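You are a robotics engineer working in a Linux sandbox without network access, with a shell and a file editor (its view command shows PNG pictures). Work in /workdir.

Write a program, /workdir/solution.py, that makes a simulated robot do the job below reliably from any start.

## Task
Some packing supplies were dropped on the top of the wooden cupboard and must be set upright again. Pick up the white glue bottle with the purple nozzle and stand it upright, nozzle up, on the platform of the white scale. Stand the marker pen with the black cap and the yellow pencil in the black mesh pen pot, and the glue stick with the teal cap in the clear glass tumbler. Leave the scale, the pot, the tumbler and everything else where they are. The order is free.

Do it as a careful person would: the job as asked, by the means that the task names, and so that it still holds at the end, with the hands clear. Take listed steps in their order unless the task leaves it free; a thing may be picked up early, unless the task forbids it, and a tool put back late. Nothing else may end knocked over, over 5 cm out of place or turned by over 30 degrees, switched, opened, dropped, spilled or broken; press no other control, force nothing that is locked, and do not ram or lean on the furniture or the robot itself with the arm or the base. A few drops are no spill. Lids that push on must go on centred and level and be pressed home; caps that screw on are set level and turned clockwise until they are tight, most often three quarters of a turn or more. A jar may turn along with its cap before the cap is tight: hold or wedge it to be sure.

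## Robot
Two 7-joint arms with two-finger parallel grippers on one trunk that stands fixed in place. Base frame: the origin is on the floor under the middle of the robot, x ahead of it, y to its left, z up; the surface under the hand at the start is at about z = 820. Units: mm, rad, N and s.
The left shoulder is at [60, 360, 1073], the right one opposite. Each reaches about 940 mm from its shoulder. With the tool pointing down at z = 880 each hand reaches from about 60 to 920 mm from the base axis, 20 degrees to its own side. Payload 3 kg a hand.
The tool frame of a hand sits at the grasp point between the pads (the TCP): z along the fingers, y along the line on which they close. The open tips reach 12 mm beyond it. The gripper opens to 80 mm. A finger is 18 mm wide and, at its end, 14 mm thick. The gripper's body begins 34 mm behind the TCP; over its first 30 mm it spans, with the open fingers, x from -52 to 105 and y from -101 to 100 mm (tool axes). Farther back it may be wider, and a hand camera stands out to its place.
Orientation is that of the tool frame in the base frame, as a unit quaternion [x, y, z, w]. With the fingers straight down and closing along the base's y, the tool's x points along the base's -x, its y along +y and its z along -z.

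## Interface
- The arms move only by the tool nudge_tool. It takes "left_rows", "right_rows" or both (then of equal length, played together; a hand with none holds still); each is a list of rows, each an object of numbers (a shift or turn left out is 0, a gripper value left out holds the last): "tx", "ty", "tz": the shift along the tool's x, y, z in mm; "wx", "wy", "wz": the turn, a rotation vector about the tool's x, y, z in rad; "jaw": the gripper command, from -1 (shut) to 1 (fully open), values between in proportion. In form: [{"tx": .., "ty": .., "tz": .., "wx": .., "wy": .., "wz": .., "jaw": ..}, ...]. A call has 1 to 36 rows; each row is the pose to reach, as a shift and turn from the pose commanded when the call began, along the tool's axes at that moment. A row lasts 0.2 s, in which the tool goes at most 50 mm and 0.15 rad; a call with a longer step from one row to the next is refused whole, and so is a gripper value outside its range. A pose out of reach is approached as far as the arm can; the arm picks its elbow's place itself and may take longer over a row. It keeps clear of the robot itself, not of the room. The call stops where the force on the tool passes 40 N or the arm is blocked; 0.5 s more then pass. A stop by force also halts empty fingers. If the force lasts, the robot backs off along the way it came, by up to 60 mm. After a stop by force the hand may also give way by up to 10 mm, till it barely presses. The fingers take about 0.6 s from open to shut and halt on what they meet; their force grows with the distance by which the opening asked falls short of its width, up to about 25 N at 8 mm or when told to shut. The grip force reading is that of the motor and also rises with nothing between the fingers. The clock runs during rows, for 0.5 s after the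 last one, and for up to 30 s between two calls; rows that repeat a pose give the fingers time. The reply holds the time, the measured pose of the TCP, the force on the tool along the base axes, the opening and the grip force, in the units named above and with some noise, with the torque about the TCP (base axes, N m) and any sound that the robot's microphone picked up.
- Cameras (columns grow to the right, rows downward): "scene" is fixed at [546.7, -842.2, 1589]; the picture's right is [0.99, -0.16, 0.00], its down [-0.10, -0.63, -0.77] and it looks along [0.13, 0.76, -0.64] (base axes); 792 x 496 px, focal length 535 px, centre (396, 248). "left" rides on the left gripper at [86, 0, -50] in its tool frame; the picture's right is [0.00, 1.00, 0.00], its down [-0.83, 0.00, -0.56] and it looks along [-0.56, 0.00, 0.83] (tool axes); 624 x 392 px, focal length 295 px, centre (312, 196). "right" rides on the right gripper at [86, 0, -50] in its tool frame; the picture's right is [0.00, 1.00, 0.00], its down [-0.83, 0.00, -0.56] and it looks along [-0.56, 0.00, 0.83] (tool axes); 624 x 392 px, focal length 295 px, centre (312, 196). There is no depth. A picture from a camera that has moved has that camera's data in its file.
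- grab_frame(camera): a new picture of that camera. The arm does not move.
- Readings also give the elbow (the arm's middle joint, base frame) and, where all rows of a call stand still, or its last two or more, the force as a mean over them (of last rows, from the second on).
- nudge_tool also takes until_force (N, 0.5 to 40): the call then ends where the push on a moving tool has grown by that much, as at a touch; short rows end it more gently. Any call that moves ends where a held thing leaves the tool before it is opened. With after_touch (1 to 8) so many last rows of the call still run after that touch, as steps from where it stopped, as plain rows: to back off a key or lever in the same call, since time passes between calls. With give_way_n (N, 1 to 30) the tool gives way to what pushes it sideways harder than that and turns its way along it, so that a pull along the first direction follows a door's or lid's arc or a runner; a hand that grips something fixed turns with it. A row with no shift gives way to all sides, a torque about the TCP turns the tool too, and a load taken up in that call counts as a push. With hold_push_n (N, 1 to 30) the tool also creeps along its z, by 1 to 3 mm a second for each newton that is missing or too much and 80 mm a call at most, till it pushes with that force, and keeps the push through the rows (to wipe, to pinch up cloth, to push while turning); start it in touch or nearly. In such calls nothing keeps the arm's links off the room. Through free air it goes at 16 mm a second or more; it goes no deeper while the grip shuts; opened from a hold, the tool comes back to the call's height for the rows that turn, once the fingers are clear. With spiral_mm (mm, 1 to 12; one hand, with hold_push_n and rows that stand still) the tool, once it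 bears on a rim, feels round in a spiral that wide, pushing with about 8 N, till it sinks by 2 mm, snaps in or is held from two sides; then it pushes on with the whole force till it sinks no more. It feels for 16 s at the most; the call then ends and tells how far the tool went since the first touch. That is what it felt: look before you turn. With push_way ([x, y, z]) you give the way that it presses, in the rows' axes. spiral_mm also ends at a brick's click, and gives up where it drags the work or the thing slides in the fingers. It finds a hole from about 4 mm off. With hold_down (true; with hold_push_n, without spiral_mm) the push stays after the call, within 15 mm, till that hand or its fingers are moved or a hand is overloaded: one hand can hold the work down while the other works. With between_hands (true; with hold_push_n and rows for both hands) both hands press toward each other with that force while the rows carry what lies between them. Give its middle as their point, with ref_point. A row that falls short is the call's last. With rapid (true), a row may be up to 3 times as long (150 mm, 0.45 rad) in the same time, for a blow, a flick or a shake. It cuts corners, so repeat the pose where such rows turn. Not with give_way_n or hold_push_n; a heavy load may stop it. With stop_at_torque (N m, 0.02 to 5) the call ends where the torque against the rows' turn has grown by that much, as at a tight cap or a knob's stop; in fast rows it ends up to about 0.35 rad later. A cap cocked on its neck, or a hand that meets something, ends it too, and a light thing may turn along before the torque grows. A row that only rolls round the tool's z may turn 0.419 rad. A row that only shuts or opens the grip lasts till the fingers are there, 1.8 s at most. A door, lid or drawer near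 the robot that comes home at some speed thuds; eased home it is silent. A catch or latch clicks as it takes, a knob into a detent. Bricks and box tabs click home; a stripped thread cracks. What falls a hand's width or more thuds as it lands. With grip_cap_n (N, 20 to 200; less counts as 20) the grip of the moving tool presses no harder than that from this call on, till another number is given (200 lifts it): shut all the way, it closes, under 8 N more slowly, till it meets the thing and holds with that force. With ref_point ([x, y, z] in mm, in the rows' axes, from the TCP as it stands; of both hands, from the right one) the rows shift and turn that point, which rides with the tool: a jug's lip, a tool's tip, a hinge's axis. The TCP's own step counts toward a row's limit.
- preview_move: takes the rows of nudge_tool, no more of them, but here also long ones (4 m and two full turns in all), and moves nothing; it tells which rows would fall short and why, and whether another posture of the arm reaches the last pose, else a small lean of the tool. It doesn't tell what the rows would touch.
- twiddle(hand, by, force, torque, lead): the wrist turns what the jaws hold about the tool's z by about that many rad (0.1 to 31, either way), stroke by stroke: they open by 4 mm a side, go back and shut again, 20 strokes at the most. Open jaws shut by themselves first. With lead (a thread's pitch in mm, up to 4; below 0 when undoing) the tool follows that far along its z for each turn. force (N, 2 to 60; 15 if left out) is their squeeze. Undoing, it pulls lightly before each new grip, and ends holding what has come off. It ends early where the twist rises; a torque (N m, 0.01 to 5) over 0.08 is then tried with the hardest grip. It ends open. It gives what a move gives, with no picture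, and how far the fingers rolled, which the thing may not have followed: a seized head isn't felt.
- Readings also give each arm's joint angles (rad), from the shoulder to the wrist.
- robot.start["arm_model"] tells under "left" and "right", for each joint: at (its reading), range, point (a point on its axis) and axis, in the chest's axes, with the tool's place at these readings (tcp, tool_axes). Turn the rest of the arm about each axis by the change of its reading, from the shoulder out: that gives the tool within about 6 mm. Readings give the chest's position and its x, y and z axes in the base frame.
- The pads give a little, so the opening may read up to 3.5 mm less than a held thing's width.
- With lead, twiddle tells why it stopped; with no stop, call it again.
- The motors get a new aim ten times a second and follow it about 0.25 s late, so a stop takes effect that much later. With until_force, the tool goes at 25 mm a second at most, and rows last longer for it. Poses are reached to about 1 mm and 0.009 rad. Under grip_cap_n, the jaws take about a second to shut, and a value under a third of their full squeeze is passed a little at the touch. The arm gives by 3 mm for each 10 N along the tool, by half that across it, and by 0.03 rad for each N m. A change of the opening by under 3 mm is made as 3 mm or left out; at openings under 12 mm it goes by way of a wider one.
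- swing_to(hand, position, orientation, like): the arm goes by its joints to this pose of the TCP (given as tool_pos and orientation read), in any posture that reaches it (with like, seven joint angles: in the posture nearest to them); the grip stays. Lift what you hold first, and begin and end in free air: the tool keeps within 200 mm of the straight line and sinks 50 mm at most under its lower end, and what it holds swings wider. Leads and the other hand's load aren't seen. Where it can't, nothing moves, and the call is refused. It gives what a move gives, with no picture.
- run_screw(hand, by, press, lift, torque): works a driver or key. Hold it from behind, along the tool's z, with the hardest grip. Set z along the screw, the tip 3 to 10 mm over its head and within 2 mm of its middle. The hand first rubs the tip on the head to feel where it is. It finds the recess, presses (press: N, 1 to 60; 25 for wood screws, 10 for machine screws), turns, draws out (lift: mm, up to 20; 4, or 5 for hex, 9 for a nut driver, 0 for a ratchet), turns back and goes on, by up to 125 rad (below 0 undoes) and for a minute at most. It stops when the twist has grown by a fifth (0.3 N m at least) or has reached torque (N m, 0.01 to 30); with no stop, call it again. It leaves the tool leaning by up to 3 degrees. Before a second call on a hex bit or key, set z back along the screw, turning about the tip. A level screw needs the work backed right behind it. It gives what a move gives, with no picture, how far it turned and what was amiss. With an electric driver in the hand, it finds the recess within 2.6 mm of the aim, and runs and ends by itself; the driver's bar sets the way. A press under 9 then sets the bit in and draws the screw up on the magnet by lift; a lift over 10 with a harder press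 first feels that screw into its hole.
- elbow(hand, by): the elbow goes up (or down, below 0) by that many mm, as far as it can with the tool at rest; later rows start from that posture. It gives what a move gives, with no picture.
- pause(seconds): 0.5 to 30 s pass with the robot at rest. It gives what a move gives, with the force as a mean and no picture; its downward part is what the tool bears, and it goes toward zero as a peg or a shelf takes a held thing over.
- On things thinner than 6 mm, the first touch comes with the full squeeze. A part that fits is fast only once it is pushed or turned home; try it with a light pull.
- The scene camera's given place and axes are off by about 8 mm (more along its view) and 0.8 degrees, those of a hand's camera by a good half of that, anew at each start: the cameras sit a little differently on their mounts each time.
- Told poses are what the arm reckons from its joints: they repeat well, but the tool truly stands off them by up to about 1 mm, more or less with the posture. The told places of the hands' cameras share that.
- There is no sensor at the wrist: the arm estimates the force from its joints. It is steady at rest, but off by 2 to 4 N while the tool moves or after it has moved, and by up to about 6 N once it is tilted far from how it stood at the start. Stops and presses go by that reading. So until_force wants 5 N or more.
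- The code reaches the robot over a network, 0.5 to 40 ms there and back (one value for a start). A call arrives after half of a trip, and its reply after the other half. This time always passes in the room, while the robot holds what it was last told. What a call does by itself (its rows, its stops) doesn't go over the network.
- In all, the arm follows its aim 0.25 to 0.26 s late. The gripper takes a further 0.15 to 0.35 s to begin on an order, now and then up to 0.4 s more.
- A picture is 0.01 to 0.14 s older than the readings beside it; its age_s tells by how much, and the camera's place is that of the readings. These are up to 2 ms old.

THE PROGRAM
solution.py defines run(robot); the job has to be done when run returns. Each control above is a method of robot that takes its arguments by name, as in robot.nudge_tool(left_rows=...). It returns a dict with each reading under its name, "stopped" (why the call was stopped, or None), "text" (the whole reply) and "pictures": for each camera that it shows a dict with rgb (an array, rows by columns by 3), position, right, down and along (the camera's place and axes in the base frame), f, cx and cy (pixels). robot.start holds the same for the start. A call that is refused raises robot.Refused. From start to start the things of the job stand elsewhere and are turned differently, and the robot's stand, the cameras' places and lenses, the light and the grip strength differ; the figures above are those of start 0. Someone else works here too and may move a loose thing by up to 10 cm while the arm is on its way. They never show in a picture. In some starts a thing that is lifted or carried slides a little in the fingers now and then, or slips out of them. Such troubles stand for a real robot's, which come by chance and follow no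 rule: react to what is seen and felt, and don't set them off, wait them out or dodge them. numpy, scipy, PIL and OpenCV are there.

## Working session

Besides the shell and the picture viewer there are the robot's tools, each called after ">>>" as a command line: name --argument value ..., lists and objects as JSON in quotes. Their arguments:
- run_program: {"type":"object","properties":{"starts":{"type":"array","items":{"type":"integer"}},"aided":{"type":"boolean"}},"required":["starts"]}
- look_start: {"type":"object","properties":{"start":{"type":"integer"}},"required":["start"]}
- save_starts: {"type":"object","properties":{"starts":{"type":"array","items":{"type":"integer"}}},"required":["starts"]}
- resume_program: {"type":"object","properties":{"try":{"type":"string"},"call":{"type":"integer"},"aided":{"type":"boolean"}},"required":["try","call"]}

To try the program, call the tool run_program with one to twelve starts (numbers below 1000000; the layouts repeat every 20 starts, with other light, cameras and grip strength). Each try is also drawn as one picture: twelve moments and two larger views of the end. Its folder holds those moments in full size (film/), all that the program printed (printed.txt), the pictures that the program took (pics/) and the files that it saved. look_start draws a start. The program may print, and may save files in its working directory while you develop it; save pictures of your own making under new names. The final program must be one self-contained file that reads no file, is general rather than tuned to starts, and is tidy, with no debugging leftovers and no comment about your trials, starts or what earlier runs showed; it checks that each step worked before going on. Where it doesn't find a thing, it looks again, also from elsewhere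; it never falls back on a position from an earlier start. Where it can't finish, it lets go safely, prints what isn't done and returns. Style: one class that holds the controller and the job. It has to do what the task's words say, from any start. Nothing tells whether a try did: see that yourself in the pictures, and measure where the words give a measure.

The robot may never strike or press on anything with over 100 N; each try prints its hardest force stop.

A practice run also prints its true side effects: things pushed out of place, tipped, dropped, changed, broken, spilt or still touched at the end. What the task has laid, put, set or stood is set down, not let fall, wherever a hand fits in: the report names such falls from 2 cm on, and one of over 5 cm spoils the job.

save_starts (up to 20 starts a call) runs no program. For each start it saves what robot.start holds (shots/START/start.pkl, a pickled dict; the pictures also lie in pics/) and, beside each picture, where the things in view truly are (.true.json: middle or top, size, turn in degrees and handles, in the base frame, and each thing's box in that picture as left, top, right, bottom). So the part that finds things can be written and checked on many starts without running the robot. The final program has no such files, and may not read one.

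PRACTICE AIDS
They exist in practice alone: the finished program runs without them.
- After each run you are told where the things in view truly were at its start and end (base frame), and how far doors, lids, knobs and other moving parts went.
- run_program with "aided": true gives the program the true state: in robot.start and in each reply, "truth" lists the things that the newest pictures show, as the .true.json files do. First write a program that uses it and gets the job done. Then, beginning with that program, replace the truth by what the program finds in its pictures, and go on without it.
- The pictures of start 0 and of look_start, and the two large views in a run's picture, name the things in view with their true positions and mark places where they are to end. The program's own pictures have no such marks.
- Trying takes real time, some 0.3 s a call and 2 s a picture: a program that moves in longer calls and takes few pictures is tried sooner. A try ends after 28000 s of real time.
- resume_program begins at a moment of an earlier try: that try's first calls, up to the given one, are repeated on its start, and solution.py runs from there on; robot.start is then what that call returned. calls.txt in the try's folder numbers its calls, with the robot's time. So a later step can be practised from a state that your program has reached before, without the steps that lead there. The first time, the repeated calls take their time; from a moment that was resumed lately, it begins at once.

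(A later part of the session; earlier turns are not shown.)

```bash
cd /workdir/dev; cat p1_vision.py
```

```text
import math
from contextlib import suppress
from types import SimpleNamespace as Record

import cv2
import numpy as np
from scipy import ndimage
from scipy.sparse.csgraph import dijkstra
from scipy.spatial.distance import cdist
from scipy.spatial.transform import Rotation

HANDS = ("left", "right")
OTHER = {"left": "right", "right": "left"}
SIDE = {"left": 1, "right": -1}
UP = np.array([0.0, 0.0, 1.0])
WHITE, BLACK, PURPLE, TEAL, YELLOW, WOOD, PLAIN, GREY, LIGHT, RED, BLUE = range(11)
WOOD_TINT = np.array([0.29, -0.32])
ROOM_X, ROOM_Y, CELL = (440, 1160), (-920, 1040), 7.0

# Outlines from foot to head: place along the axis, half width, half thickness, colour from there on.
OUTLINES = {
    "glue stick": [(-48.5, 12.2, 12.2, WHITE), (13.5, 12.2, 12.2, TEAL), (48.5, 12, 12, TEAL)],
    "glue bottle": [(-87.5, 30, 18, WHITE), (-82, 33, 21, WHITE), (4, 33, 21, WHITE), (12, 31.5, 20.3, WHITE),
                    (20, 27.3, 18.5, WHITE), (42.5, 12.5, 12.5, WHITE), (46, 12.5, 12.5, PURPLE),
                    (46.5, 14.2, 14.2, PURPLE), (61, 14.2, 14.2, PURPLE), (65, 7, 7, PURPLE), (87.5, 2.8, 2.8, PURPLE)],
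    "marker": [(-67.5, 8, 8, BLACK), (-59.3, 8.6, 8.6, WHITE), (18.8, 8.6, 8.6, BLACK), (58, 8.6, 8.6, BLACK),
               (67.5, 7.7, 7.7, BLACK)],
    "pencil": [(-86, 0.6, 0.6, PLAIN), (-75, 2.6, 2.6, YELLOW), (-68, 3.8, 3.8, YELLOW), (62, 3.8, 3.8, PLAIN),
               (86, 3.5, 3.5, PLAIN)],
}
CUPS = {"pen pot": Record(radius=38.5, wall=2.0, height=93.5, floor=3.0),
        "tumbler": Record(radius=38.7, wall=1.5, height=92.0, floor=11.5)}
SCALE = Record(half=np.array([110.0, 85.0]), height=18.0, pan_shift=18.0, pan_half=70.0)
HOMES = {"glue stick": "tumbler", "glue bottle": "scale", "marker": "pen pot", "pencil": "pen pot"}

# Where a thing may be held: place along its axis, roll about it, how far the tips pass the axis, cost.
HOLDS = {
    "glue stick": [(40, 0, 9.5, 3), (33, 0, 9.5, 1), (22, 0, 9.5, 0), (5, 0, 9.5, 0)],
    "glue bottle": [(along, roll, bite, cost + abs(along + 25) / 20) for along in range(-70, 1, 10)
                    for roll, bite, cost in ((0, 13, 0), (0, 9, 1), (10, 9, 3), (170, 9, 3), (90, 5, 1))]
                   + [(54, roll, 10, 4) for roll in (0, 45, 90, 135)],
    "marker": [(along, 0, 6.5, (along / 70) ** 2) for along in (-56, -35, -12, 8, 32, 46, 56)],
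    "pencil": [(along, 0, 3.5, (along / 55) ** 4) for along in (-58, -40, -20, 0, 20, 38, 55, 72)],
}
SLANTS = (0, 15, 30, 45, 57, 65, 77, 90, 105, 120)
VIEW_WEIGHT = 10.0
SURE = {"pen pot": 0.25, "tumbler": 0.18, "scale": 0.45, **dict.fromkeys(OUTLINES, 0.6)}

# First looks of the left hand, mirrored for the right, from above the front edge: place, turn, tilt, way of the tilt.
SURVEY = [((580, 170, 1130), 0, 0, 0), ((570, 250, 1130), -45, 0, 0), ((570, 400, 1130), 0, 0, 0),
          ((570, 600, 1130), -35, 0, 0), ((570, 560, 1150), 0, 30, 0), ((570, 200, 1150), 30, 30, 30)]
# Places of a camera relative to what it looks at.
LOOKS = ((-50, -30, 290), (-170, 110, 260), (-120, -170, 260), (0, 150, 250))
ROUND_LOOKS = ((0, 0, 300), (-30, -130, 280), (-60, -260, 220), (-30, 130, 280), (-60, 260, 220))
PARKING = np.array([480.0, 470.0, 1170.0])
HOVER, LIFT, SETTING = 110.0, 120.0, 70.0
DETOUR, CRAMPED = 8.0, 9.0
# Margins around the clutter's hull, which is never too small: the usual one, then those for want of any other way.
CAUTIONS = (4.0, -3.0, -10.0)


# ---------------------------------------------------------------- geometry

def unit(v):
    v = np.asarray(v, float)
    return v / (np.linalg.norm(v, axis=-1, keepdims=True) + 1e-12)


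def length(v):
    return np.linalg.norm(v, axis=-1)


def turn(rotvec):
    return Rotation.from_rotvec(rotvec).as_matrix()


def heading(azimuth, tilt=90.0):
    """Unit vectors that lean from the vertical by tilt toward azimuth (degrees)."""
    a, t = np.broadcast_arrays(np.radians(azimuth), np.radians(tilt))
    return np.stack([np.sin(t) * np.cos(a), np.sin(t) * np.sin(a), np.cos(t)], -1)


def frame(place, z, x):
    """4x4 poses at place whose z axis is z and whose x axis is as near to x as can be."""
    place, z, x = np.broadcast_arrays(place, unit(z), x)
    x = unit(x - z * (x * z).sum(-1, keepdims=True))
    pose = np.zeros(z.shape[:-1] + (4, 4))
    pose[..., :3, :], pose[..., 3, 3] = np.stack([x, np.cross(z, x), z, place], -1), 1
    return pose


def shifted(pose, shift):
    pose = pose + np.zeros(np.shape(shift)[:-1] + (4, 4))
    pose[..., :3, 3] += shift
    return pose


def pointing(place, spin=0.0, tilt=0.0, way=0.0):
    """The pose of a tool that points down, spun about the vertical, then tilted toward a way (degrees)."""
    axes = turn(np.radians(tilt) * heading(way - 90)) @ heading([spin + 180, spin], [90, 180]).T
    return frame(np.array(place, float), axes[:, 1], axes[:, 0])


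def moved(pose, points):
    return points @ np.swapaxes(pose[..., :3, :3], -1, -2) + pose[..., None, :3, 3]


def tilt_of(axis):
    return np.degrees(np.arccos(np.clip(axis[..., 2], -1, 1)))


def combinations(*choices):
    return [a.ravel() for a in np.meshgrid(*choices, indexing="ij")]


def ramp(value, low, high):
    return np.clip((value - low) / (high - low), 0, 1)


def make_shape(outline):
    """A surface mesh, rings by angles, of a thing with this outline; flat rings are boxier than ellipses."""
    rows = np.array(outline, float)
    rings = [rows[0] * (1, 0.3, 0.3, 1), rows[0] * (1, 0.9, 0.9, 1)]
    for a, b in zip(rows, rows[1:]):
        count = math.ceil((b[0] - a[0]) / 6)
        rings += [np.r_[a[:3] + (b[:3] - a[:3]) * k / count, a[3]] for k in range(count)]
    rings = np.array(rings + [rows[-1], rows[-1] * (1, 0.9, 0.9, 1), rows[-1] * (1, 0.3, 0.3, 1)])
    angle = np.linspace(0, 2 * np.pi, 32, endpoint=False)
    power = 1 + rings[:, 1:2] / rings[:, 2:3]
    bulge = (np.abs(np.cos(angle)) ** power + np.abs(np.sin(angle)) ** power) ** (-1 / power)
    points = np.stack(np.broadcast_arrays(rings[:, 1:2] * bulge * np.cos(angle), rings[:, 2:3] * bulge * np.sin(angle),
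                                          rings[:, :1]), -1)
    along = unit(np.diff(points, axis=0))
    along = np.concatenate([along[:1], along[1:] + along[:-1], along[-1:]])
    normals = unit(np.cross(np.roll(points, -1, 1) - np.roll(points, 1, 1), along))
    return Record(rows=rows, points=points, normals=normals, colours=rings[:, 3].astype(int),
                  half=rows[-1, 0], round=np.allclose(rows[:, 1], rows[:, 2]))


SHAPES = {name: make_shape(outline) for name, outline in OUTLINES.items()}


def half_width(shape, along, side=1):
    return np.interp(along, shape.rows[:, 0], shape.rows[:, side])


def lowest(shape, pose):
    """Height of the lowest point of a shape at these poses."""
    up, rows = pose[..., 2, None, :], shape.rows
    return (up[..., 3] + up[..., 2] * rows[:, 0] - np.hypot(up[..., 0] * rows[:, 1], up[..., 1] * rows[:, 2])).min(-1)


def resting(shape, pose, z):
    return shifted(pose, (z - lowest(shape, pose))[..., None] * UP)


# ---------------------------------------------------------------- pictures

def make_view(picture, hand):
    axes = Rotation.from_matrix(np.stack([picture["right"], picture["down"], picture["along"]], 1)).as_matrix()
    view = Record(hand=hand, f=picture["f"], mid=np.array([picture["cx"], picture["cy"]]) - 0.5,
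                  told=(np.array(picture["position"], float), axes),
                  clear=np.ones(picture["rgb"].shape[:2], np.uint8),
                  log=np.log(cv2.GaussianBlur(picture["rgb"].astype(np.float32), (0, 0), 0.6) + 8))
    correct(view, np.zeros(6))
    return view


def correct(view, error):
    place, axes = view.told
    view.place, view.axes = place + axes @ error[:3], axes @ turn(error[3:])


def project(view, points):
    local = (points - view.place) @ view.axes
    return view.mid + view.f * local[..., :2] / np.maximum(local[..., 2:], 1e-3)


def rays(view, pixels):
    return np.concatenate([(pixels - view.mid) / view.f, np.ones(pixels.shape[:-1] + (1,))], -1) @ view.axes.T


def on_level(view, pixels, z):
    way = rays(view, pixels)
    return view.place + way * ((z - view.place[2]) / np.minimum(way[..., 2], -1e-6))[..., None]


def read(image, pixels, how=cv2.INTER_LINEAR):
    return cv2.remap(image, np.clip(pixels, -9, 9999).astype(np.float32), None, how)


def shown(view, pixels):
    return read(view.clear, pixels, cv2.INTER_NEAREST) > 0


def share_shown(view, points):
    return shown(view, project(view, points[None])).mean()


def outline_mask(view, solids, grow=0):
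    """The pixels that these convex solids, each given by points, cover in a view."""
    mask = np.zeros(view.clear.shape, np.uint8)
    for points in solids:
        points = points[(points - view.place) @ view.axes[:, 2] > 10]
        if len(points) > 2:
            cv2.fillConvexPoly(mask, cv2.convexHull(np.rint(project(view, points)).astype(np.int32)), 1)
    return cv2.dilate(mask, np.ones((2 * grow + 1,) * 2, np.uint8)) > 0


def hiding(view, solids):
    return Record(**{**vars(view), "clear": view.clear * ~outline_mask(view, solids, 4)})


def level_grid(z, step, x=ROOM_X, y=ROOM_Y):
    gx, gy = np.meshgrid(np.arange(*x, step), np.arange(*y, step), indexing="ij")
    return np.stack([gx, gy, np.full(gx.shape, z)], -1)


def tint(log):
    return log[..., [0, 2]] - log[..., [1]]


def colour_cast(views, z):
    """A camera's colour cast, from how it shows the wood."""
    grid = level_grid(z, 8, (650, 950), (-500, 500))
    tints = np.concatenate([tint(read(v.log, project(v, grid))[shown(v, project(v, grid))]) for v in views])
    return np.median(tints[tints[:, 0] - tints[:, 1] > 0.3], 0) - WOOD_TINT


def nearby_mean(value, weight, spread=1):
    """At each pixel the weighted mean of value nearby, from farther off where there is no weight nearby."""
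    small = [cv2.resize(a, None, fx=0.25, fy=0.25, interpolation=cv2.INTER_AREA) for a in (value * weight, weight)]
    total, mass = 1e-6 * value.mean(), 1e-6
    for blur, share in ((2.5 * spread, 1), (8 * spread, 0.05), (30, 0.002)):
        total = total + share * cv2.GaussianBlur(small[0], (0, 0), blur)
        mass = mass + share * cv2.GaussianBlur(small[1], (0, 0), blur)
    return cv2.resize(total / mass, value.shape[::-1])


def classify(view, cast):
    """Gives a view its tones: how well each pixel fits each colour class, then its light and its tint."""
    light, (red, blue) = view.log[..., 1], np.moveaxis(tint(view.log) - cast.astype(np.float32), -1, 0)
    wood = ramp(np.hypot(red - 0.27, blue + 0.3), 0.3, 0.12)
    grey = ramp(np.hypot(red + 0.01, blue), 0.3, 0.12)
    over = light - nearby_mean(light, wood * view.clear)
    view.tones = np.stack([
        grey * ramp(over, -0.05, 0.3), grey * ramp(over, 0.1, -0.25),
        ramp(blue, 0.12, 0.35) * ramp(red, 0, 0.12), ramp(red, -0.17, -0.4) * ramp(np.abs(blue), 0.25, 0.12),
        ramp(blue + 0.5 * red, -0.3, -0.6) * ramp(red, -0.15, -0.02), wood, np.zeros_like(wood), grey,
        light, red, blue], -1)


# ---------------------------------------------------------------- camera calibration

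def summit(before, peak, after):
    return 0.5 * (before - after) / np.minimum(before - 2 * peak + after, -1e-9)


def match_top(views, z, reach, step=1.25, half=13):
    """Pairs of pixels in two views that show the same spot of the top."""
    grid, maps = level_grid(z, step), []
    for view in views:
        at = project(view, grid)
        light = read(view.log.mean(2), at, cv2.INTER_CUBIC)
        valid = shown(view, at) & (length(grid[..., :2] - view.place[:2]) < 1.3 * (view.place[2] - z))
        valid = cv2.erode(valid.astype(np.uint8), np.ones((2 * half + 9,) * 2, np.uint8), borderValue=0)
        maps.append((cv2.GaussianBlur(light, (0, 0), 0.8) - cv2.GaussianBlur(light, (0, 0), 4), valid))
    which, pixels, wide = [], [], half + reach
    for i, (grain, valid) in enumerate(maps):
        spots = cv2.goodFeaturesToTrack(grain, 70, 1e-4, 18, mask=valid, blockSize=half)
        for c, r in [] if spots is None else spots[:, 0].astype(int):
            if min(r, c, grain.shape[0] - r - 1, grain.shape[1] - c - 1) < wide:
                continue
            patch = grain[r - half:r + half + 1, c - half:c + half + 1]
            for j, (other, there) in enumerate(maps):
                if j == i or not there[r, c]:
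                    continue
                window = other[r - wide:r + wide + 1, c - wide:c + wide + 1]
                fit = cv2.matchTemplate(window, patch, cv2.TM_CCOEFF_NORMED)
                _, best, _, (u, v) = cv2.minMaxLoc(fit)
                if best > 0.7 and 0 < u < 2 * reach and 0 < v < 2 * reach:
                    shift = np.array([v + summit(*fit[v - 1:v + 2, u]), u + summit(*fit[v, u - 1:u + 2]), reach]) - reach
                    which.append((i, j))
                    pixels.append((project(views[i], grid[r, c]), project(views[j], grid[r, c] + step * shift)))
    return np.array(which, int).reshape(-1, 2), np.array(pixels).reshape(-1, 2, 2)


def calibrate(views, z):
    """How each camera sits on its mount and how high the top is, found by making the views agree."""
    spread = np.r_[([4.0] * 3 + [0.008] * 3) * 2, ([0.6] * 3 + [0.002] * 3) * len(views), 10.0]
    mix = np.zeros((len(views), 7, len(spread)))
    mix[:, 6, -1] = 1
    for i, view in enumerate(views):
        for start in (6 * HANDS.index(view.hand), 12 + 6 * i):
            mix[i, :6, start:start + 6] = np.eye(6)
    state, probes = np.zeros(len(spread)), np.diag([0.1] * 3 + [1e-4] * 3 + [0.1])

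    def land(errors):
        spots = np.zeros(which.shape + (2,))
        for i, (view, error) in enumerate(zip(views, errors)):
            correct(view, error[:6])
            spots[which == i] = on_level(view, pixels[which == i], z + error[6])[:, :2]
        return spots

    for reach, scales in ((14, (6, 4, 3, 2, 1.5, 1, 1)), (4, (1.5, 1, 0.8, 0.8))):
        which, pixels = match_top(views, z + state[-1], reach)
        for scale in scales:
            spots = land(mix @ state)
            slopes = np.stack([(land(mix @ state + d) - spots) / d.sum() for d in probes], -1) @ mix[which]
            gap = spots[:, 0] - spots[:, 1]
            weight = 1 / (1 + (gap ** 2).sum(1) / scale ** 2)
            lhs = ((slopes[:, 0] - slopes[:, 1]) * weight[:, None, None]).reshape(-1, len(spread)) * spread
            rhs = lhs.T @ (gap * weight[:, None]).ravel() + state / spread
            state = state - spread * np.linalg.solve(lhs.T @ lhs + np.eye(len(spread)), rhs)
        land(mix @ state)
    return dict(zip(HANDS, state[:12].reshape(2, 6))), z + state[-1]


# ---------------------------------------------------------------- finding things

def level_map(views, images, grid):
    """The mean of one image per view over a level grid; near views count more."""
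    total, mass = 0, 1e-3
    for view, image in zip(views, images):
        at = project(view, grid)
        weight = (shown(view, at) * np.minimum(300 / length(grid - view.place), 1) ** 3).astype(np.float32)
        total, mass = total + read(image, at).reshape(weight.shape + (-1,)) * weight[..., None], mass + weight
    return total / (mass[..., None] + 0.02)


def slid(image, cells):
    """The image as read that many cells (rows, columns) farther on."""
    return cv2.warpAffine(image, np.float32([[1, 0, cells[1]], [0, 1, cells[0]]]), image.shape[1::-1],
                          flags=cv2.INTER_LINEAR | cv2.WARP_INVERSE_MAP)


def peaks(score, count, apart):
    score, found = score.copy(), []
    for _ in range(count):
        r, c = np.unravel_index(score.argmax(), score.shape)
        found.append((r, c))
        score[max(r - apart, 0):r + apart + 1, max(c - apart, 0):c + apart + 1] = -9
    return found


def search(shape, views, z, x, y, leaning, step=3.0):
    """The likeliest poses of a shape that lies, stands or maybe leans on the top, by its colours."""
    colours = [c for c in np.unique(shape.colours) if c != PLAIN]
    images, levels = [np.ascontiguousarray(v.tones[..., colours]) for v in views], {}
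    grid = level_grid(z, step, x, y)

    def tone(colour, point):
        height = round((point[2] - z) / 12) * 12 if point[2] - z > 25 else round((point[2] - z) / 4) * 4
        if height not in levels:
            levels[height] = cv2.split(level_map(views, images, grid + height * UP))
        return slid(levels[height][colours.index(colour)], point[:2] / step)

    along = np.linspace(4 - shape.half, shape.half - 4, 12)
    colour = shape.rows[np.searchsorted(shape.rows[:, 0], along) - 1, 3].astype(int)
    aims = [(0, 0)] + [(a, t) for t in (15, 30, 45, 65) for a in range(0, 360, 20) if leaning]
    aims += [(a, 90) for a in range(0, 360, 5)] + [(0, 180)]
    poses = [resting(shape, frame(np.zeros(3), heading(a, t), heading(a + 90)), z) for a, t in aims]
    best, which = np.full(grid.shape[:2], -9.0), np.zeros(grid.shape[:2], int)
    for k, pose in enumerate(poses):
        score = 1.0
        for c in colours:
            contrast = -sum(tone(c, pose[:3, 3] + s * pose[:3, 2]) for s in along[colour == PLAIN])
            for s in along[colour == c]:
                point, side = pose[:3, 3] + s * pose[:3, 2], (half_width(shape, s) + 7) * pose[:3, 0]
                contrast = contrast + tone(c, point) - 0.4 * (tone(c, point + side) + tone(c, point - side))
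            score = score * np.maximum(contrast / (colour == c).sum(), 0.02)
        which[score > best] = k
        best = np.maximum(best, score)
    return [shifted(poses[which[r, c]], grid[r, c] * (1, 1, 0)) for r, c in peaks(best, 5, 4)]


def edge_points(shape, pose, view):
    """Points of a shape's contour and colour borders in a view, their outward ways, the colours in and outside."""
    points, normals = shape.points, shape.normals
    facing = (normals * unit((view.place - pose[:3, 3]) @ pose[:3, :3] - points)).sum(-1)
    colours = np.broadcast_to(shape.colours[:, None], facing.shape)
    found = []
    for axis in (0, 1):
        after = np.roll(facing, -1, axis)
        cut = facing * after < 0
        cut[-1] &= axis == 1
        share = (facing[cut] / (facing[cut] - after[cut]))[:, None]
        spot, way = (a[cut] + share * (np.roll(a, -1, axis)[cut] - a[cut]) for a in (points, normals))
        found.append((spot, way, colours[cut], np.full(len(spot), PLAIN)))
    for ring in np.flatnonzero(np.diff(shape.colours)) + 1:
        spot = points[ring][facing[ring] > 0.3]
        found.append((spot, np.tile(UP, (len(spot), 1)), np.full(len(spot), shape.colours[ring - 1]),
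                      np.full(len(spot), shape.colours[ring])))
    spot, way, inside, outside = (np.concatenate(part) for part in zip(*found))
    return moved(pose, spot), way @ pose[:3, :3].T, inside, outside


def find_edges(shape, pose, view, reach, known):
    """For each edge point in a view: how far off (mm) the picture has that edge, how clearly, and how clearly here."""
    spot, way, inside, outside = edge_points(shape, pose, view)
    if len(spot) < 4:
        return None
    at, sight = project(view, spot), unit(spot - view.place)
    keep = shown(view, at[None])[0] & (length(np.cross(way, sight)) > 0.3)
    if keep.sum() < 4:
        return None
    spot, way, inside, outside, at, sight = (a[keep] for a in (spot, way, inside, outside, at, sight))
    way = unit(way - sight * (way * sight).sum(1, keepdims=True))
    across = project(view, spot + way) - at
    zoom = np.minimum(length(across), 1.3)
    wide = max(int(reach * np.median(zoom)), 2)
    steps = np.arange(-wide - 3, wide + 4)
    line = at[:, None] + steps[:, None] * (across / zoom[:, None])[:, None]
    tones, there, each = read(view.tones, line), shown(view, line), np.arange(len(spot))
    step = (tones[:, :-6] + tones[:, 1:-5] + tones[:, 2:-4] - tones[:, 4:-2] - tones[:, 5:-1] - tones[:, 6:]) / 3
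    plain = np.tanh(length(step[..., LIGHT:] / (0.5, 0.35, 0.35)))
    classed = (step[each, :, inside] - step[each, :, outside]) / np.where(outside == PLAIN, 1, 2)[:, None]
    if known:
        neutral, beside = (inside <= BLACK)[:, None], (outside <= BLACK)[:, None]
        in_shade = np.where(neutral & beside, np.tanh(step[..., LIGHT] * (outside - inside)[:, None] / 0.6),
                            0.8 * step[..., GREY] * (1.0 * neutral - beside))
        classed = np.where(neutral | beside, np.maximum(classed, in_shade), classed)
    clarity = (0.6 * classed + 0.4 * plain) * there[:, :-6] * there[:, 6:]
    k = (clarity * (1 - 0.3 * (steps[3:-3] / wide) ** 2))[:, 1:-1].argmax(1) + 1
    off = k - wide + np.clip(summit(clarity[each, k - 1], clarity[each, k], clarity[each, k + 1]), -0.5, 0.5)
    blending = tones[each, :, inside][:, [wide + 1, wide + 5]].min(1) * (inside <= BLACK) * (outside == PLAIN)
    here = np.maximum(clarity[:, wide - 1:wide + 2].max(1), 0.5 * blending)
    return spot, way, off / zoom, np.maximum(clarity[each, k], 0), zoom, here, inside


def pencil_ends(pose, views):
    """How well a pencil's ends suit this pose (1 at best): neither is yellow, and the eraser is pink."""
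    ends = pose[:3, 3] + np.outer((-88, -84, -80, 67, 73, 79, 83), pose[:3, 2])[None]
    seen = np.array([shown(view, project(view, ends))[0] for view in views])
    tones = np.array([read(view.tones, project(view, ends))[0] for view in views])
    yellow = (tones[..., YELLOW] * seen).sum(0) / (seen.sum(0) + 1e-6)
    pink = ramp(tones[..., RED] + tones[..., BLUE], 0.05, 0.25) * seen
    return 0.92 + 0.08 * pink[:, -2:].max() - yellow.mean()


def fit(shape, pose, views, freedom, known=False, reaches=(9, 7, 5, 4, 3, 3)):
    """Fits a shape's edges to the views. Each row of freedom is a likely error: a shift and a turn about its middle.

    Gives the pose and how well it fits (0 to 1). Of a thing known to be about there, less is asked."""
    state, pose = np.zeros(len(freedom)), pose.copy()
    for reach in reaches:
        edges = [e for e in (find_edges(shape, pose, view, reach, known) for view in views) if e]
        if not edges:
            return pose, 0.0
        spot, way, off, clarity, zoom, here, colour = (np.concatenate(part) for part in zip(*edges))
        source = np.repeat(np.arange(len(edges)), [len(e[0]) for e in edges])
        slope = np.hstack([way, np.cross(spot - pose[:3, 3], way)]) @ freedom.T
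        change = np.zeros(len(freedom))
        for scale in (reach, reach / 2, reach / 3):
            weight = (clarity * zoom / (1 + ((off - slope @ change) / scale) ** 2)) ** 2
            weight /= np.maximum(np.bincount(source, weight) / VIEW_WEIGHT, 1)[source]
            lhs = slope.T @ (slope * weight[:, None]) + np.eye(len(freedom))
            change = np.linalg.solve(lhs, slope.T @ (off * weight) - state)
        state, twist = state + change, change @ freedom
        pose[:3, 3] += twist[:3]
        pose[:3, :3] = turn(twist[3:]) @ pose[:3, :3]
    each = [np.average(here[colour == c], weights=zoom[colour == c]) if (colour == c).sum() > 3 else 0.6 if known else 0.35
            for c in np.unique(shape.colours) if c != PLAIN]
    quality = float(np.sqrt(max(min(each), 0) * max(each))) * min(len(spot) / 30, 1)
    return pose, quality * pencil_ends(pose, views) if shape is SHAPES["pencil"] else quality


def loose(shift=10.0, angle=0.2):
    return np.diag([shift] * 3 + [angle] * 3)


def shows_depth(views, point):
    """Whether the views see a point from different sides."""
    sights = [unit(point - view.place) for view in views if (np.abs(project(view, point) - view.mid) < view.mid + 20).all()]
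    return len(sights) > 1 and length(np.ptp(sights, axis=0)) > 0.2


def settle(shape, pose, views, z, known=False):
    """Fits a shape that lies or stands flat at height z. Other poses count if they are known or seen in depth."""
    deep = shows_depth(views, pose[:3, 3])
    pose, quality = fit(shape, pose, views, loose() if deep else loose(2, 0.02), known)
    tilt, low = tilt_of(pose[:3, 2]), lowest(shape, pose) - z
    if min(tilt, abs(tilt - 90), 180 - tilt) < 13 and abs(low) < 15:
        lying = 45 < tilt < 135
        axis = pose[:3, 2] * ((1, 1, 0) if lying else UP)
        across = pose[:3, 0] + 1e-6 if not lying else UP if abs(pose[2, 0]) > 0.7 else np.cross(UP, axis)
        flat, freedom = frame(pose[:3, 3], axis, across), loose(2, 0.1) if known and not deep else loose()
        again = fit(shape, resting(shape, flat, z), views, freedom[[0, 1, 5]], known, (8, 5, 4, 3, 3))
        if again[1] > quality - 0.12:
            return again
    return pose, quality * (1 if known else 0.9 if deep and low > -25 else 0.5)


def fit_held(shape, pose, tool, views):
    """Fits a thing that may have slid or swung between the pads. A thin thing's swing shows only from the side."""
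    (x, y, z), axis, arm = tool[:3, :3].T, pose[:3, 2], pose[:3, 3] - tool[:3, 3]
    spine = pose[:3, 3] + np.outer(np.linspace(-1, 1, 11) * shape.half, axis)
    swings = not shape.round or max(share_shown(view, spine) * abs(unit(pose[:3, 3] - view.place) @ y) for view in views) > 0.25
    shifts = (6 * axis, (4 if swings else 1.5) * np.cross(y, axis), y)
    turns = (0.02 * x, (0.15 if swings else 0.01) * y, 0.02 * z, 0.1 * axis)
    freedom = np.array([np.r_[way, 0, 0, 0] for way in shifts] + [np.r_[np.cross(way, arm), way] for way in turns])
    fits = []
    for angle in (0, 12, -12, 25, -25, 40, -40) if swings else (0,):
        swung = tool @ frame(np.zeros(3), heading(0, angle), (1, 0, 0)) @ np.linalg.inv(tool) @ pose
        for slide in (0, -9, 9, -18):
            there, quality = fit(shape, shifted(swung, slide * swung[:3, 2]), views, freedom, True)
            fits.append((there, quality - 0.002 * length(there[:3, 3] - pose[:3, 3]) - 0.2 * length(there[:3, 2] - axis)))
        if max(quality for _, quality in fits) > 0.75:
            break
    return max(fits, key=lambda fitted: fitted[1])


def rim_scores(views, cup, z, x, y, step=1.25):
    """Over a grid of middles: how much of the thin dark ring of a cup's rim shows there."""
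    grid = level_grid(z + cup.height - 0.7, step, (x[0] - 50, x[1] + 50), (y[0] - 50, y[1] + 50))
    ways = heading(np.arange(0, 180, 22.5))[:, :2]
    total, mass = np.zeros((len(ways),) + grid.shape[:2], np.float32), np.zeros(grid.shape[:2], np.float32)
    for view in views:
        at = project(view, grid)
        weight = cv2.erode(shown(view, at).astype(np.uint8), np.ones((9, 9), np.uint8))
        weight = (weight * np.minimum(300 / length(grid - view.place), 1) ** 3).astype(np.float32)
        light = read(view.log[..., 1], at, cv2.INTER_CUBIC)
        for ridge, way in zip(total, ways * (2 + cup.wall) / step):
            ridge += weight * np.clip((np.minimum(slid(light, way), slid(light, -way)) - light) / 0.2, 0, 1)
        mass += weight
    total, score = total / (mass + 0.02), 0
    for k, way in enumerate(heading(np.arange(0, 360, 7.5))[:, :2] / step):
        ridge = total[round(k / 3) % len(ways)]
        score = score + slid(ridge, way * cup.radius) - slid(ridge, way * (cup.radius + 8))
    return grid, score / 48


def find_cup(name, views, z, x, y, poses):
    """The pose of the pen pot (a rim over a dark floor) or of the tumbler (a rim over none), and how well it fits."""
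    grid, score = rim_scores(views, CUPS[name], z, x, y)
    dark = level_map(views, [v.tones[..., BLACK].copy() for v in views], grid * (1, 1, 0) + (z + 3) * UP)
    dark = ramp(cv2.blur(dark[..., 0], (37, 37)), 0.25, 0.55)
    merit = score * (0.2 + dark if name == "pen pot" else 1.2 - dark)
    for cup in CUPS.keys() & poses.keys():
        far = length(grid[..., :2] - poses[cup][:2, 3])
        merit *= np.where(far < 8, 1.6, 1) if cup == name else far > 60
    r, c = peaks(merit, 1, 1)[0]
    return frame(np.r_[grid[r, c, :2], z], UP, (1, 0, 0)), score[r, c]
```

```bash
cd /workdir/dev; cat p1b_scene.py; cat debug.py; cat ed.py; cat mk.sh
```

```text
def find_scale(views, z, x, y, step=2.5):
    """The pose of the scale, its x axis pointing from the display to the pan, and how well it fits."""
    grid = level_grid(z + SCALE.height, step, (x[0] - 150, x[1] + 150), (y[0] - 150, y[1] + 150))
    white = level_map(views, [v.tones[..., WHITE] - v.tones[..., WOOD] for v in views], grid)[..., 0]
    cells = np.moveaxis(np.mgrid[-60:61, -60:61], 0, -1) * step

    def match(angle):
        inset = (SCALE.half - np.abs(cells @ turn(np.radians(angle) * UP)[:2, :2])).min(-1)
        kernel = np.clip(inset / step, -1, 1) * ramp(inset, -14, -10) * np.where(inset > 12, 0.15, 1)
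        score = cv2.filter2D(white, -1, kernel / np.abs(kernel).sum(), borderType=cv2.BORDER_CONSTANT)
        return score.max(), angle, peaks(score, 1, 1)[0]

    rough = max(match(angle) for angle in range(0, 180, 6))[1]
    score, angle, (r, c) = max(match(rough + change) for change in range(-3, 4))
    pose = frame(np.r_[grid[r, c, :2], z], UP, heading(angle))
    strips = np.stack(combinations([-85, -80, -75, -70, 70, 75, 80, 85], np.arange(-60, 61, 4), [SCALE.height]), -1)
    light = level_map(views, [v.tones[..., LIGHT].copy() for v in views], moved(pose, strips).reshape(8, -1, 3))
    printed = np.abs(np.diff(light, axis=1)).reshape(2, -1).sum(1)
    return frame(pose[:3, 3], UP, pose[:3, 0] * np.sign(printed[0] - printed[1] + 1e-9)), score


def floor_under(world, pose):
    """The height of what a thing in this pose would rest on."""
    for name, base in world.poses.items():
        off = (pose[:3, 3] - base[:3, 3]) @ base[:3, :2]
        if name in CUPS and length(off) < CUPS[name].radius and pose[2, 3] < world.z + CUPS[name].height:
            return world.z + CUPS[name].floor
        if name == "scale" and (np.abs(off) < SCALE.half).all():
            return world.z + SCALE.height
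    return world.z


def on_pan(world, scale, spins):
    """Poses of the bottle standing in the middle of the scale's pan."""
    poses = frame(scale[:3, 3] + SCALE.pan_shift * scale[:3, 0], UP, heading(spins))
    return resting(SHAPES["glue bottle"], poses, world.z + SCALE.height)


def guess_poses(world, name, views, x, y):
    """Poses from which to fit a thing within these ranges."""
    shape, wide, middle = SHAPES[name], SHAPES[name].half + 10, np.array([np.mean(x), np.mean(y), world.z])
    deep = shows_depth(views, middle)
    guesses = search(shape, views, world.z, (x[0] - wide, x[1] + wide), (y[0] - wide, y[1] + wide), deep)
    if name == "pencil":
        guesses += [shifted(guess, -13 * guess[:3, 2]) @ np.diag([1, -1, -1, 1]) for guess in guesses[:3]]
    if not shape.round:
        guesses += [guess @ frame(np.zeros(3), UP, heading(roll)) for guess in guesses[:2] for roll in (45, 90, 135)]
    home = world.poses.get(HOMES[name])
    if home is not None and length(home[:3, 3] - middle) < 130:
        if HOMES[name] == "scale":
            guesses += list(on_pan(world, home, np.arange(0, 180, 30)))
        elif HOMES[name] == "pen pot" and deep:
            ways = np.arange(0, 360, 30)
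            guesses += list(frame(home[:3, 3] - 27 * heading(ways) + shape.half * heading(ways, 24), heading(ways, 24), UP))
    return guesses


def find(world, name, views, x, y):
    """The likeliest pose of a thing within these ranges, and how well it fits. Its known pose is given credit."""
    known = world.poses.get(name)
    if name == "scale":
        pose, quality = find_scale(views, world.z, x, y)
        about_face = known is not None and pose[:3, 0] @ known[:3, 0] < -0.8
        return pose @ np.diag([-1, -1, 1, 1]) if about_face else pose, quality
    if name in CUPS:
        return find_cup(name, views, world.z, x, y, world.poses)
    best = max((settle(SHAPES[name], guess, views, floor_under(world, guess))
                for guess in guess_poses(world, name, views, x, y)), key=lambda fitted: fitted[1])
    if known is not None:
        pose, quality = settle(SHAPES[name], known, views, floor_under(world, known), known=True)
        if quality > best[1] - 0.05:
            return pose, quality + 0.12
    return best


def solid(name, pose):
    """Points whose hull covers a thing."""
    if name in SHAPES:
        return moved(pose, SHAPES[name].points[:, ::2].reshape(-1, 3))
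    if name in CUPS:
        ring = heading(np.arange(0, 360, 15)) * (CUPS[name].radius + 2)
        return moved(pose, np.vstack([ring, ring + (CUPS[name].height + 4) * UP]))
    return moved(pose, np.stack(combinations((-1, 1), (-1, 1), (0, 1)), -1) * np.r_[SCALE.half, SCALE.height])


def is_home(world, name, pose=None):
    """Whether a thing stands where it belongs, as it was last found or in the given pose."""
    pose, home = world.poses.get(name) if pose is None else pose, world.poses.get(HOMES[name])
    if pose is None or home is None:
        return False
    tilt, low = tilt_of(pose[:3, 2]), lowest(SHAPES[name], pose) - world.z
    if HOMES[name] in CUPS:
        foot = pose[:3, 3] - np.sign(pose[2, 2]) * SHAPES[name].half * pose[:3, 2]
        return length((foot - home[:3, 3])[:2]) < CUPS[HOMES[name]].radius + 6 and min(tilt, 180 - tilt) < 50 and low < 35
    off = (pose[:3, 3] - home[:3, 3]) @ home[:3, :2] - (SCALE.pan_shift, 0)
    return tilt < 10 and np.abs(off).max() < SCALE.pan_half - 33 and abs(low - SCALE.height) < 12


# ---------------------------------------------------------------- the cupboard and its clutter

def find_top(views, z, step=2.0):
    """The ranges of x and y that the cupboard's top covers."""
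    grid = level_grid(z, step)
    wood, light = np.moveaxis(level_map(views, [v.tones[..., [WOOD, LIGHT]].copy() for v in views], grid), -1, 0)
    xs, ys = grid[:, 0, 0], grid[0, :, 1]
    middle = np.abs(ys) < 400
    back = xs[np.flatnonzero(np.percentile(wood[:, middle], 75, axis=1) > 0.5)[-1]]
    edge = np.abs(np.median(light[3:, middle] - light[:-3, middle], axis=1))
    front = xs[2 + np.argmax(edge * (xs[3:] > back - 550) * (xs[3:] < back - 350))]
    across = ys[np.percentile(wood[(xs > back - 200) & (xs < back)], 75, axis=0) > 0.5]
    return (front, back), (across[0], across[-1])


def agreement(views, z):
    """Over a level grid: how well the views agree on the pattern there (1 at best)."""
    grid, total, power, count = level_grid(z, 3.0), 0, 0, 0
    for view in views:
        at = project(view, grid)
        there = read(view.clear * (1 - view.known), at, cv2.INTER_NEAREST)
        there &= length(grid[..., :2] - view.place[:2]) < 1.5 * (view.place[2] - z)
        tones, there = read(view.tones[..., LIGHT:], at), there[..., None].astype(np.float32)
        fine, broad = (cv2.GaussianBlur(tones * there, (0, 0), blur)
                       / (cv2.GaussianBlur(there, (0, 0), blur)[..., None] + 1e-3) for blur in (0.7, 2))
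        pattern = (fine - broad) * there
        total, power, count = total + pattern, power + pattern ** 2, count + there
    shared, whole = (cv2.GaussianBlur(a.sum(-1), (0, 0), 7) for a in (total ** 2 - power, power * (count - 1)))
    return shared / (whole + 1e-6)


def nearby_median(value, sure):
    filled = np.where(sure > 0.5, value, nearby_mean(value, sure))
    low, span = filled.min(), np.ptp(filled) / 255 + 1e-6
    return cv2.medianBlur(((filled - low) / span).astype(np.uint8), 71) * span + low


def backdrop(view, world, flat):
    """For each pixel of a view: 1 where it shows the bare top or wall, -1 where it shows a strange thing, else 0."""
    spot = on_level(view, np.moveaxis(np.indices(view.clear.shape)[::-1], 0, -1), world.z)
    x, y = spot[..., 0], spot[..., 1]
    inset = np.minimum(world.x[1] - x, np.minimum(y - world.y[0], world.y[1] - y))
    on_top, on_wall = (x > world.x[0]) & (inset > 8), (x > world.x[0]) & (inset < -8)
    light, red, blue = cv2.split(cv2.GaussianBlur(view.tones[..., LIGHT:], (0, 0), 1.0))
    sure = view.clear * on_top * ramp(view.tones[..., WOOD], 0.7, 1).astype(np.float32)
    odd = (red - blue < 0.78 * nearby_median(red - blue, sure)) | (blue < -0.55)
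    detail = np.abs(light - cv2.GaussianBlur(light, (0, 0), 2))
    odd |= (light > nearby_median(light, sure) + 0.2) | (detail > 0.045)
    odd &= read(flat, (spot[..., 1::-1] - (ROOM_Y[0], ROOM_X[0])) / 3, cv2.INTER_NEAREST) == 0
    rough = (detail > 0.02) & (inset < -25)
    sure = (view.clear * on_wall * ~rough * (np.hypot(red + 0.065, blue) < 0.1)).astype(np.float32)
    rough |= np.hypot(red - nearby_mean(red, sure, 3), blue - nearby_mean(blue, sure, 3)) > 0.06
    thing = cv2.medianBlur(((on_top & odd | on_wall & rough) * view.clear).astype(np.uint8), 3)
    strange = cv2.morphologyEx(thing * (1 - view.known), cv2.MORPH_CLOSE, np.ones((13, 13), np.uint8))
    holes, _ = ndimage.label(strange == 0)
    strange |= np.bincount(holes.ravel())[holes] < 3000
    return (view.clear * (x > world.x[0]) * (1.0 - 2 * strange - thing * view.known * (1 - strange))).astype(np.float32)


def carve(views, world):
    """The cells over the top that may hold a strange thing: views show one along them, and next to none shows none."""
    level, *higher = (agreement(views, world.z + height) for height in (0.5, 12, 28))
    flat = (level > np.maximum(np.max(higher, 0) + 0.15, 0.4)).astype(np.uint8)
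    cells = level_grid(world.z, CELL)[:, :, None] + (np.arange(62)[:, None] + 0.5) * CELL * UP
    free, taken = np.zeros((2,) + cells.shape[:3], np.uint8)
    for view in views:
        at = project(view, cells.reshape(len(cells), -1, 3))
        said = read(backdrop(view, world, flat), at, cv2.INTER_NEAREST).reshape(free.shape)
        free += said > 0
        taken += said < 0
    held = (taken >= 2) & (free * 4 <= taken) & (cells[..., 0] < world.x[1] + 10)
    labels, _ = ndimage.label(ndimage.binary_opening(held, np.ones((2, 2, 2))))
    rooted = np.zeros(labels.max() + 1, bool)
    rooted[labels[:, :, :4]] = True
    rooted[labels[cells[..., 0] > world.x[1]]] = True
    held = (rooted | (np.bincount(labels.ravel()) > 600))[labels] & (labels > 0)
    for k in range(1, held.shape[2]):
        held[..., k] |= held[..., k - 1] & (free[..., k] == 0)
    return held
"""dev wrapper: logs steps (vs truth when aided) to log.txt, views to views.pkl"""
import time,pickle,traceback,numpy as np,sol as M
from scipy.spatial.transform import Rotation as Rot
np.set_printoptions(precision=1,suppress=True,linewidth=220)
NAMES={'glue stick':'glue stick','glue bottle':'craft glue bottle','marker':'marker pen','pencil':'pencil','scale':'kitchen scale','pen pot':'pen pot','tumbler':'tumbler'}
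def d(o):
    g=o.grasp; return f"{o.hand[0]} s{g.pose[2,3]:.0f} phi{M.tilt_of(-g.pose[:3,2]):.0f} w{g.width:.0f}/{o.opening:.0f} g{g.cost:.1f} [t{M.tilt_of(-o.tool[:3,2]):.0f} cam{'v' if o.tool[2,0]<-.05 else '^'} c{o.cost:.1f}] @{o.thing[:3,3]}"
class Spy:
    def __init__(s,robot,log):
        s.r=robot; s.start=robot.start; s.Refused=robot.Refused; s.log=log; s.n=0; s.truth={}; s.t=0; s.fresh=set(); s.pic=None; s.J=None; s.rel=None
        s.note(robot.start)
    def note(s,r):
        s.fresh=set()
        for t in r.get('truth') or []:
            o=s.truth.get(t['name']); s.truth[t['name']]=t; s.fresh.add(t['name'])
            if o and 'centre' in t and 'centre' in o and s.J:
                dd=np.array(t['centre'])-o['centre']; h=s.J.held and NAMES[s.J.held.name]==t['name']
                if not h and (np.abs(dd).max()>1.5 or abs(t.get('tilt',0)-o.get('tilt',0))>2) and 'card' not in t['name']: s.log(f"   TRUE {t['name']} moved {dd} to {t['centre']} tilt {t.get('tilt')}")
                if h:
                    hand=s.J.held.hand
                    if hand+'_tool_pos' in r:
                        rel=Rot.from_quat(r[hand+'_orientation']).inv().apply(np.array(t['centre'])-r[hand+'_tool_pos'])
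                        if s.rel is None or np.abs(rel-s.rel).max()>2.5: s.log(f"   INHAND {rel} w{r[hand+'_width']} g{r[hand+'_grip_force']} z{t['centre'][2]}"); s.rel=rel
        if s.J and not s.J.held: s.rel=None
        s.t=r.get('t',s.t)
    def __getattr__(s,name):
        def f(**k):
            s.n+=1; r=getattr(s.r,name)(**k); s.note(r)
            if name=='grab_frame': s.pic=r['pictures'][k['camera']]
            h=k.get('hand') or ('left' if 'left_rows' in k else 'right')
            if r.get('stopped'): s.log(f"   stop[{name}] {r['stopped'][24:200]} F{r[h+'_contact_force']} z{r[h+'_tool_pos'][2]}")
            for l in r['text'].split('\n'):
                if any(w in l for w in('short','sound','heard','out of reach','microphone')): s.log('   TEXT '+l[:160])
            if name=='swing_to':
                e=np.abs(np.array(r[h+'_joint angles'])-k['like']).max()
                if e>0.15: s.log(f'   swing posture off {e:.2f}')
            return r
        return f
def run(robot,body=None):
    f=open('log.txt','w'); t0=time.time(); store=open('views.pkl','wb'); count=[0]
    def log(x): f.write(f'{spy.n:3d} {spy.t:4.0f}s {x}\n'); f.flush()
    spy=Spy(robot,log); J=M.Job(spy); J.log=log; J.spy=spy; spy.J=J
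    def wrap(obj,name,after=None,before=None):
        g=getattr(obj,name)
        def w(*a,**k):
            if before: before(*a,**k)
            t=time.time(); r=g(*a,**k)
            if after: after(r,time.time()-t,*a,**k)
            return r
        setattr(obj,name,w)
    def err(name,P):
        t=spy.truth.get(NAMES[name])
        if not t: return ''
        return f" err{P[:3,3][:3 if name in M.SHAPES else 2]-t['centre'][:3 if name in M.SHAPES else 2]} tt{t['tilt']}"
    def mv(r,dt,pic,hand):
        r.id=count[0]; count[0]+=1; r.pic=pic
    wrap(M,'make_view',mv)
    def sn(r,dt,*h):
        for v in r:
            pickle.dump(('view',v.id,dict(pic=v.pic,hand=v.hand,robot=v.robot,mount=J.mounts[v.hand],cast=J.casts.get(v.hand),truth=dict(spy.truth),n=spy.n)),store)
        store.flush()
    wrap(J,'snap',sn)
    def light(): return M.Record(**{k:(dict(v) if k in('poses','postures') else v) for k,v in vars(J.world).items() if k!='clutter'})
    def fd(r,dt,world,name,views,x,y):
        ids=[v.id for v in views]; P,q=r
        log(f" find {name} v{ids if len(ids)<5 else len(ids)} q{q:.2f} {P[:3,3]} t{M.tilt_of(P[:3,2]):.0f}{err(name,P)} ({dt:.1f}s)")
        pickle.dump(('find',spy.n,dict(world=light(),name=name,ids=ids,x=x,y=y,result=r,held=J.held and (J.held.name,J.held_pose()))),store)
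    wrap(M,'find',fd)
    pre={}
    def cg0(views): pre['p']=J.held_pose(); pickle.dump(('grip',spy.n,dict(held=J.held,tool=J.tool(J.held.hand),ids=[v.id for v in views])),store)
    def cg(r,dt,views):
        P=J.held_pose(); a=np.degrees(np.arccos(np.clip(P[:3,2]@pre['p'][:3,2],-1,1)))
        q=M.fit(M.SHAPES[J.held.name],P,views,M.loose(1e-3,1e-5),True,(3,))[1]
        log(f" grip v{[v.id for v in views]} ok={r} q{q:.2f} moved{(P-pre['p'])[:3,3]} {a:.1f}deg tilt{M.tilt_of(P[:3,2]):.0f}{err(J.held.name,P)} w{J.width(J.held.hand)} ({dt:.1f}s)")
    wrap(J,'check_grip',cg,cg0)
    def pm(r,dt,world,name):
        log(f"PLAN {name} c{world.caution:.0f}: "+('NONE' if r is None else f"{d(r.take)} -> {'HOME' if r.home else 'stage'} {d(r.put)}")+f' ({dt:.1f}s)')
        pickle.dump(('plan',spy.n,dict(world=light(),name=name)),store)
    wrap(M,'plan_move',pm)
    wrap(J,'plan_put',lambda r,dt,*a: log(f" put {'HOME' if r[0] else 'stage'} {d(r[1])} ({dt:.1f}s)"))
    def rt(r,dt,world,hand,goal,load,carrying,spread):
        if r is None or len(r)>2 or dt>1.5: log(f"  route {hand} {r and len(r)} ({dt:.1f}s)")
        if r is None: pickle.dump(('route',spy.n,dict(world=light(),other=world.other,args=(hand,goal,load,carrying,spread))),store)
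    wrap(M,'route',rt)
    wrap(J,'aim',lambda r,dt,hand,wish,t: None if r else log(f'  aim {hand} failed {np.array(wish)}'))
    wrap(J,'take',lambda r,dt,name,o,t: log(f' take -> {r} w{J.width(o.hand)} F{J.readings[o.hand+"_contact_force"]}'))
    wrap(J,'lower',lambda r,dt,home,o: log(f' lower -> {r} dz{J.tool(o.hand)[2,3]-o.tool[2,3]:.1f}'))
    wrap(J,'review',None,lambda: log('REVIEW'))
    wrap(J,'learn_room',lambda r,dt: log(f'room z{J.world.z:.1f} {np.array(J.world.x)} {np.array(J.world.y)} ({dt:.0f}s)'))
    def lc(r,dt,views): pickle.dump(('clutter',spy.n,dict(world=light(),held=np.packbits(J.world.clutter==0),shape=J.world.clutter.shape,cams={v.id:(v.place,v.axes) for v in J.scans},casts=J.casts)),store)
    wrap(J,'learn_clutter',lc)
    wrap(J,'back_off',None,lambda: log('BACK OFF '+traceback.format_exc().strip().split('\n')[-1][:150]))
    try: (body or M.Job.run)(J)
    except Exception: log(traceback.format_exc()); print('CRASH',traceback.format_exc()[-300:])
    log(f'end real {time.time()-t0:.0f}s'); store.close()
def sub(f,a,b,n=1):
    s=open(f).read(); assert s.count(a)>=1,(f,a[:60]); assert n!=1 or s.count(a)==1,(f,a[:60],s.count(a)); open(f,'w').write(s.replace(a,b))
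def between(f,a,b,new):
    s=open(f).read(); i=s.index(a); j=s.index(b,i+1) if b else len(s); open(f,'w').write(s[:i]+new+s[j:])
cd /workdir/dev; cat p1_vision.py p1b_scene.py $(ls p2_plan.py p3_job.py 2>/dev/null) > sol.py
```

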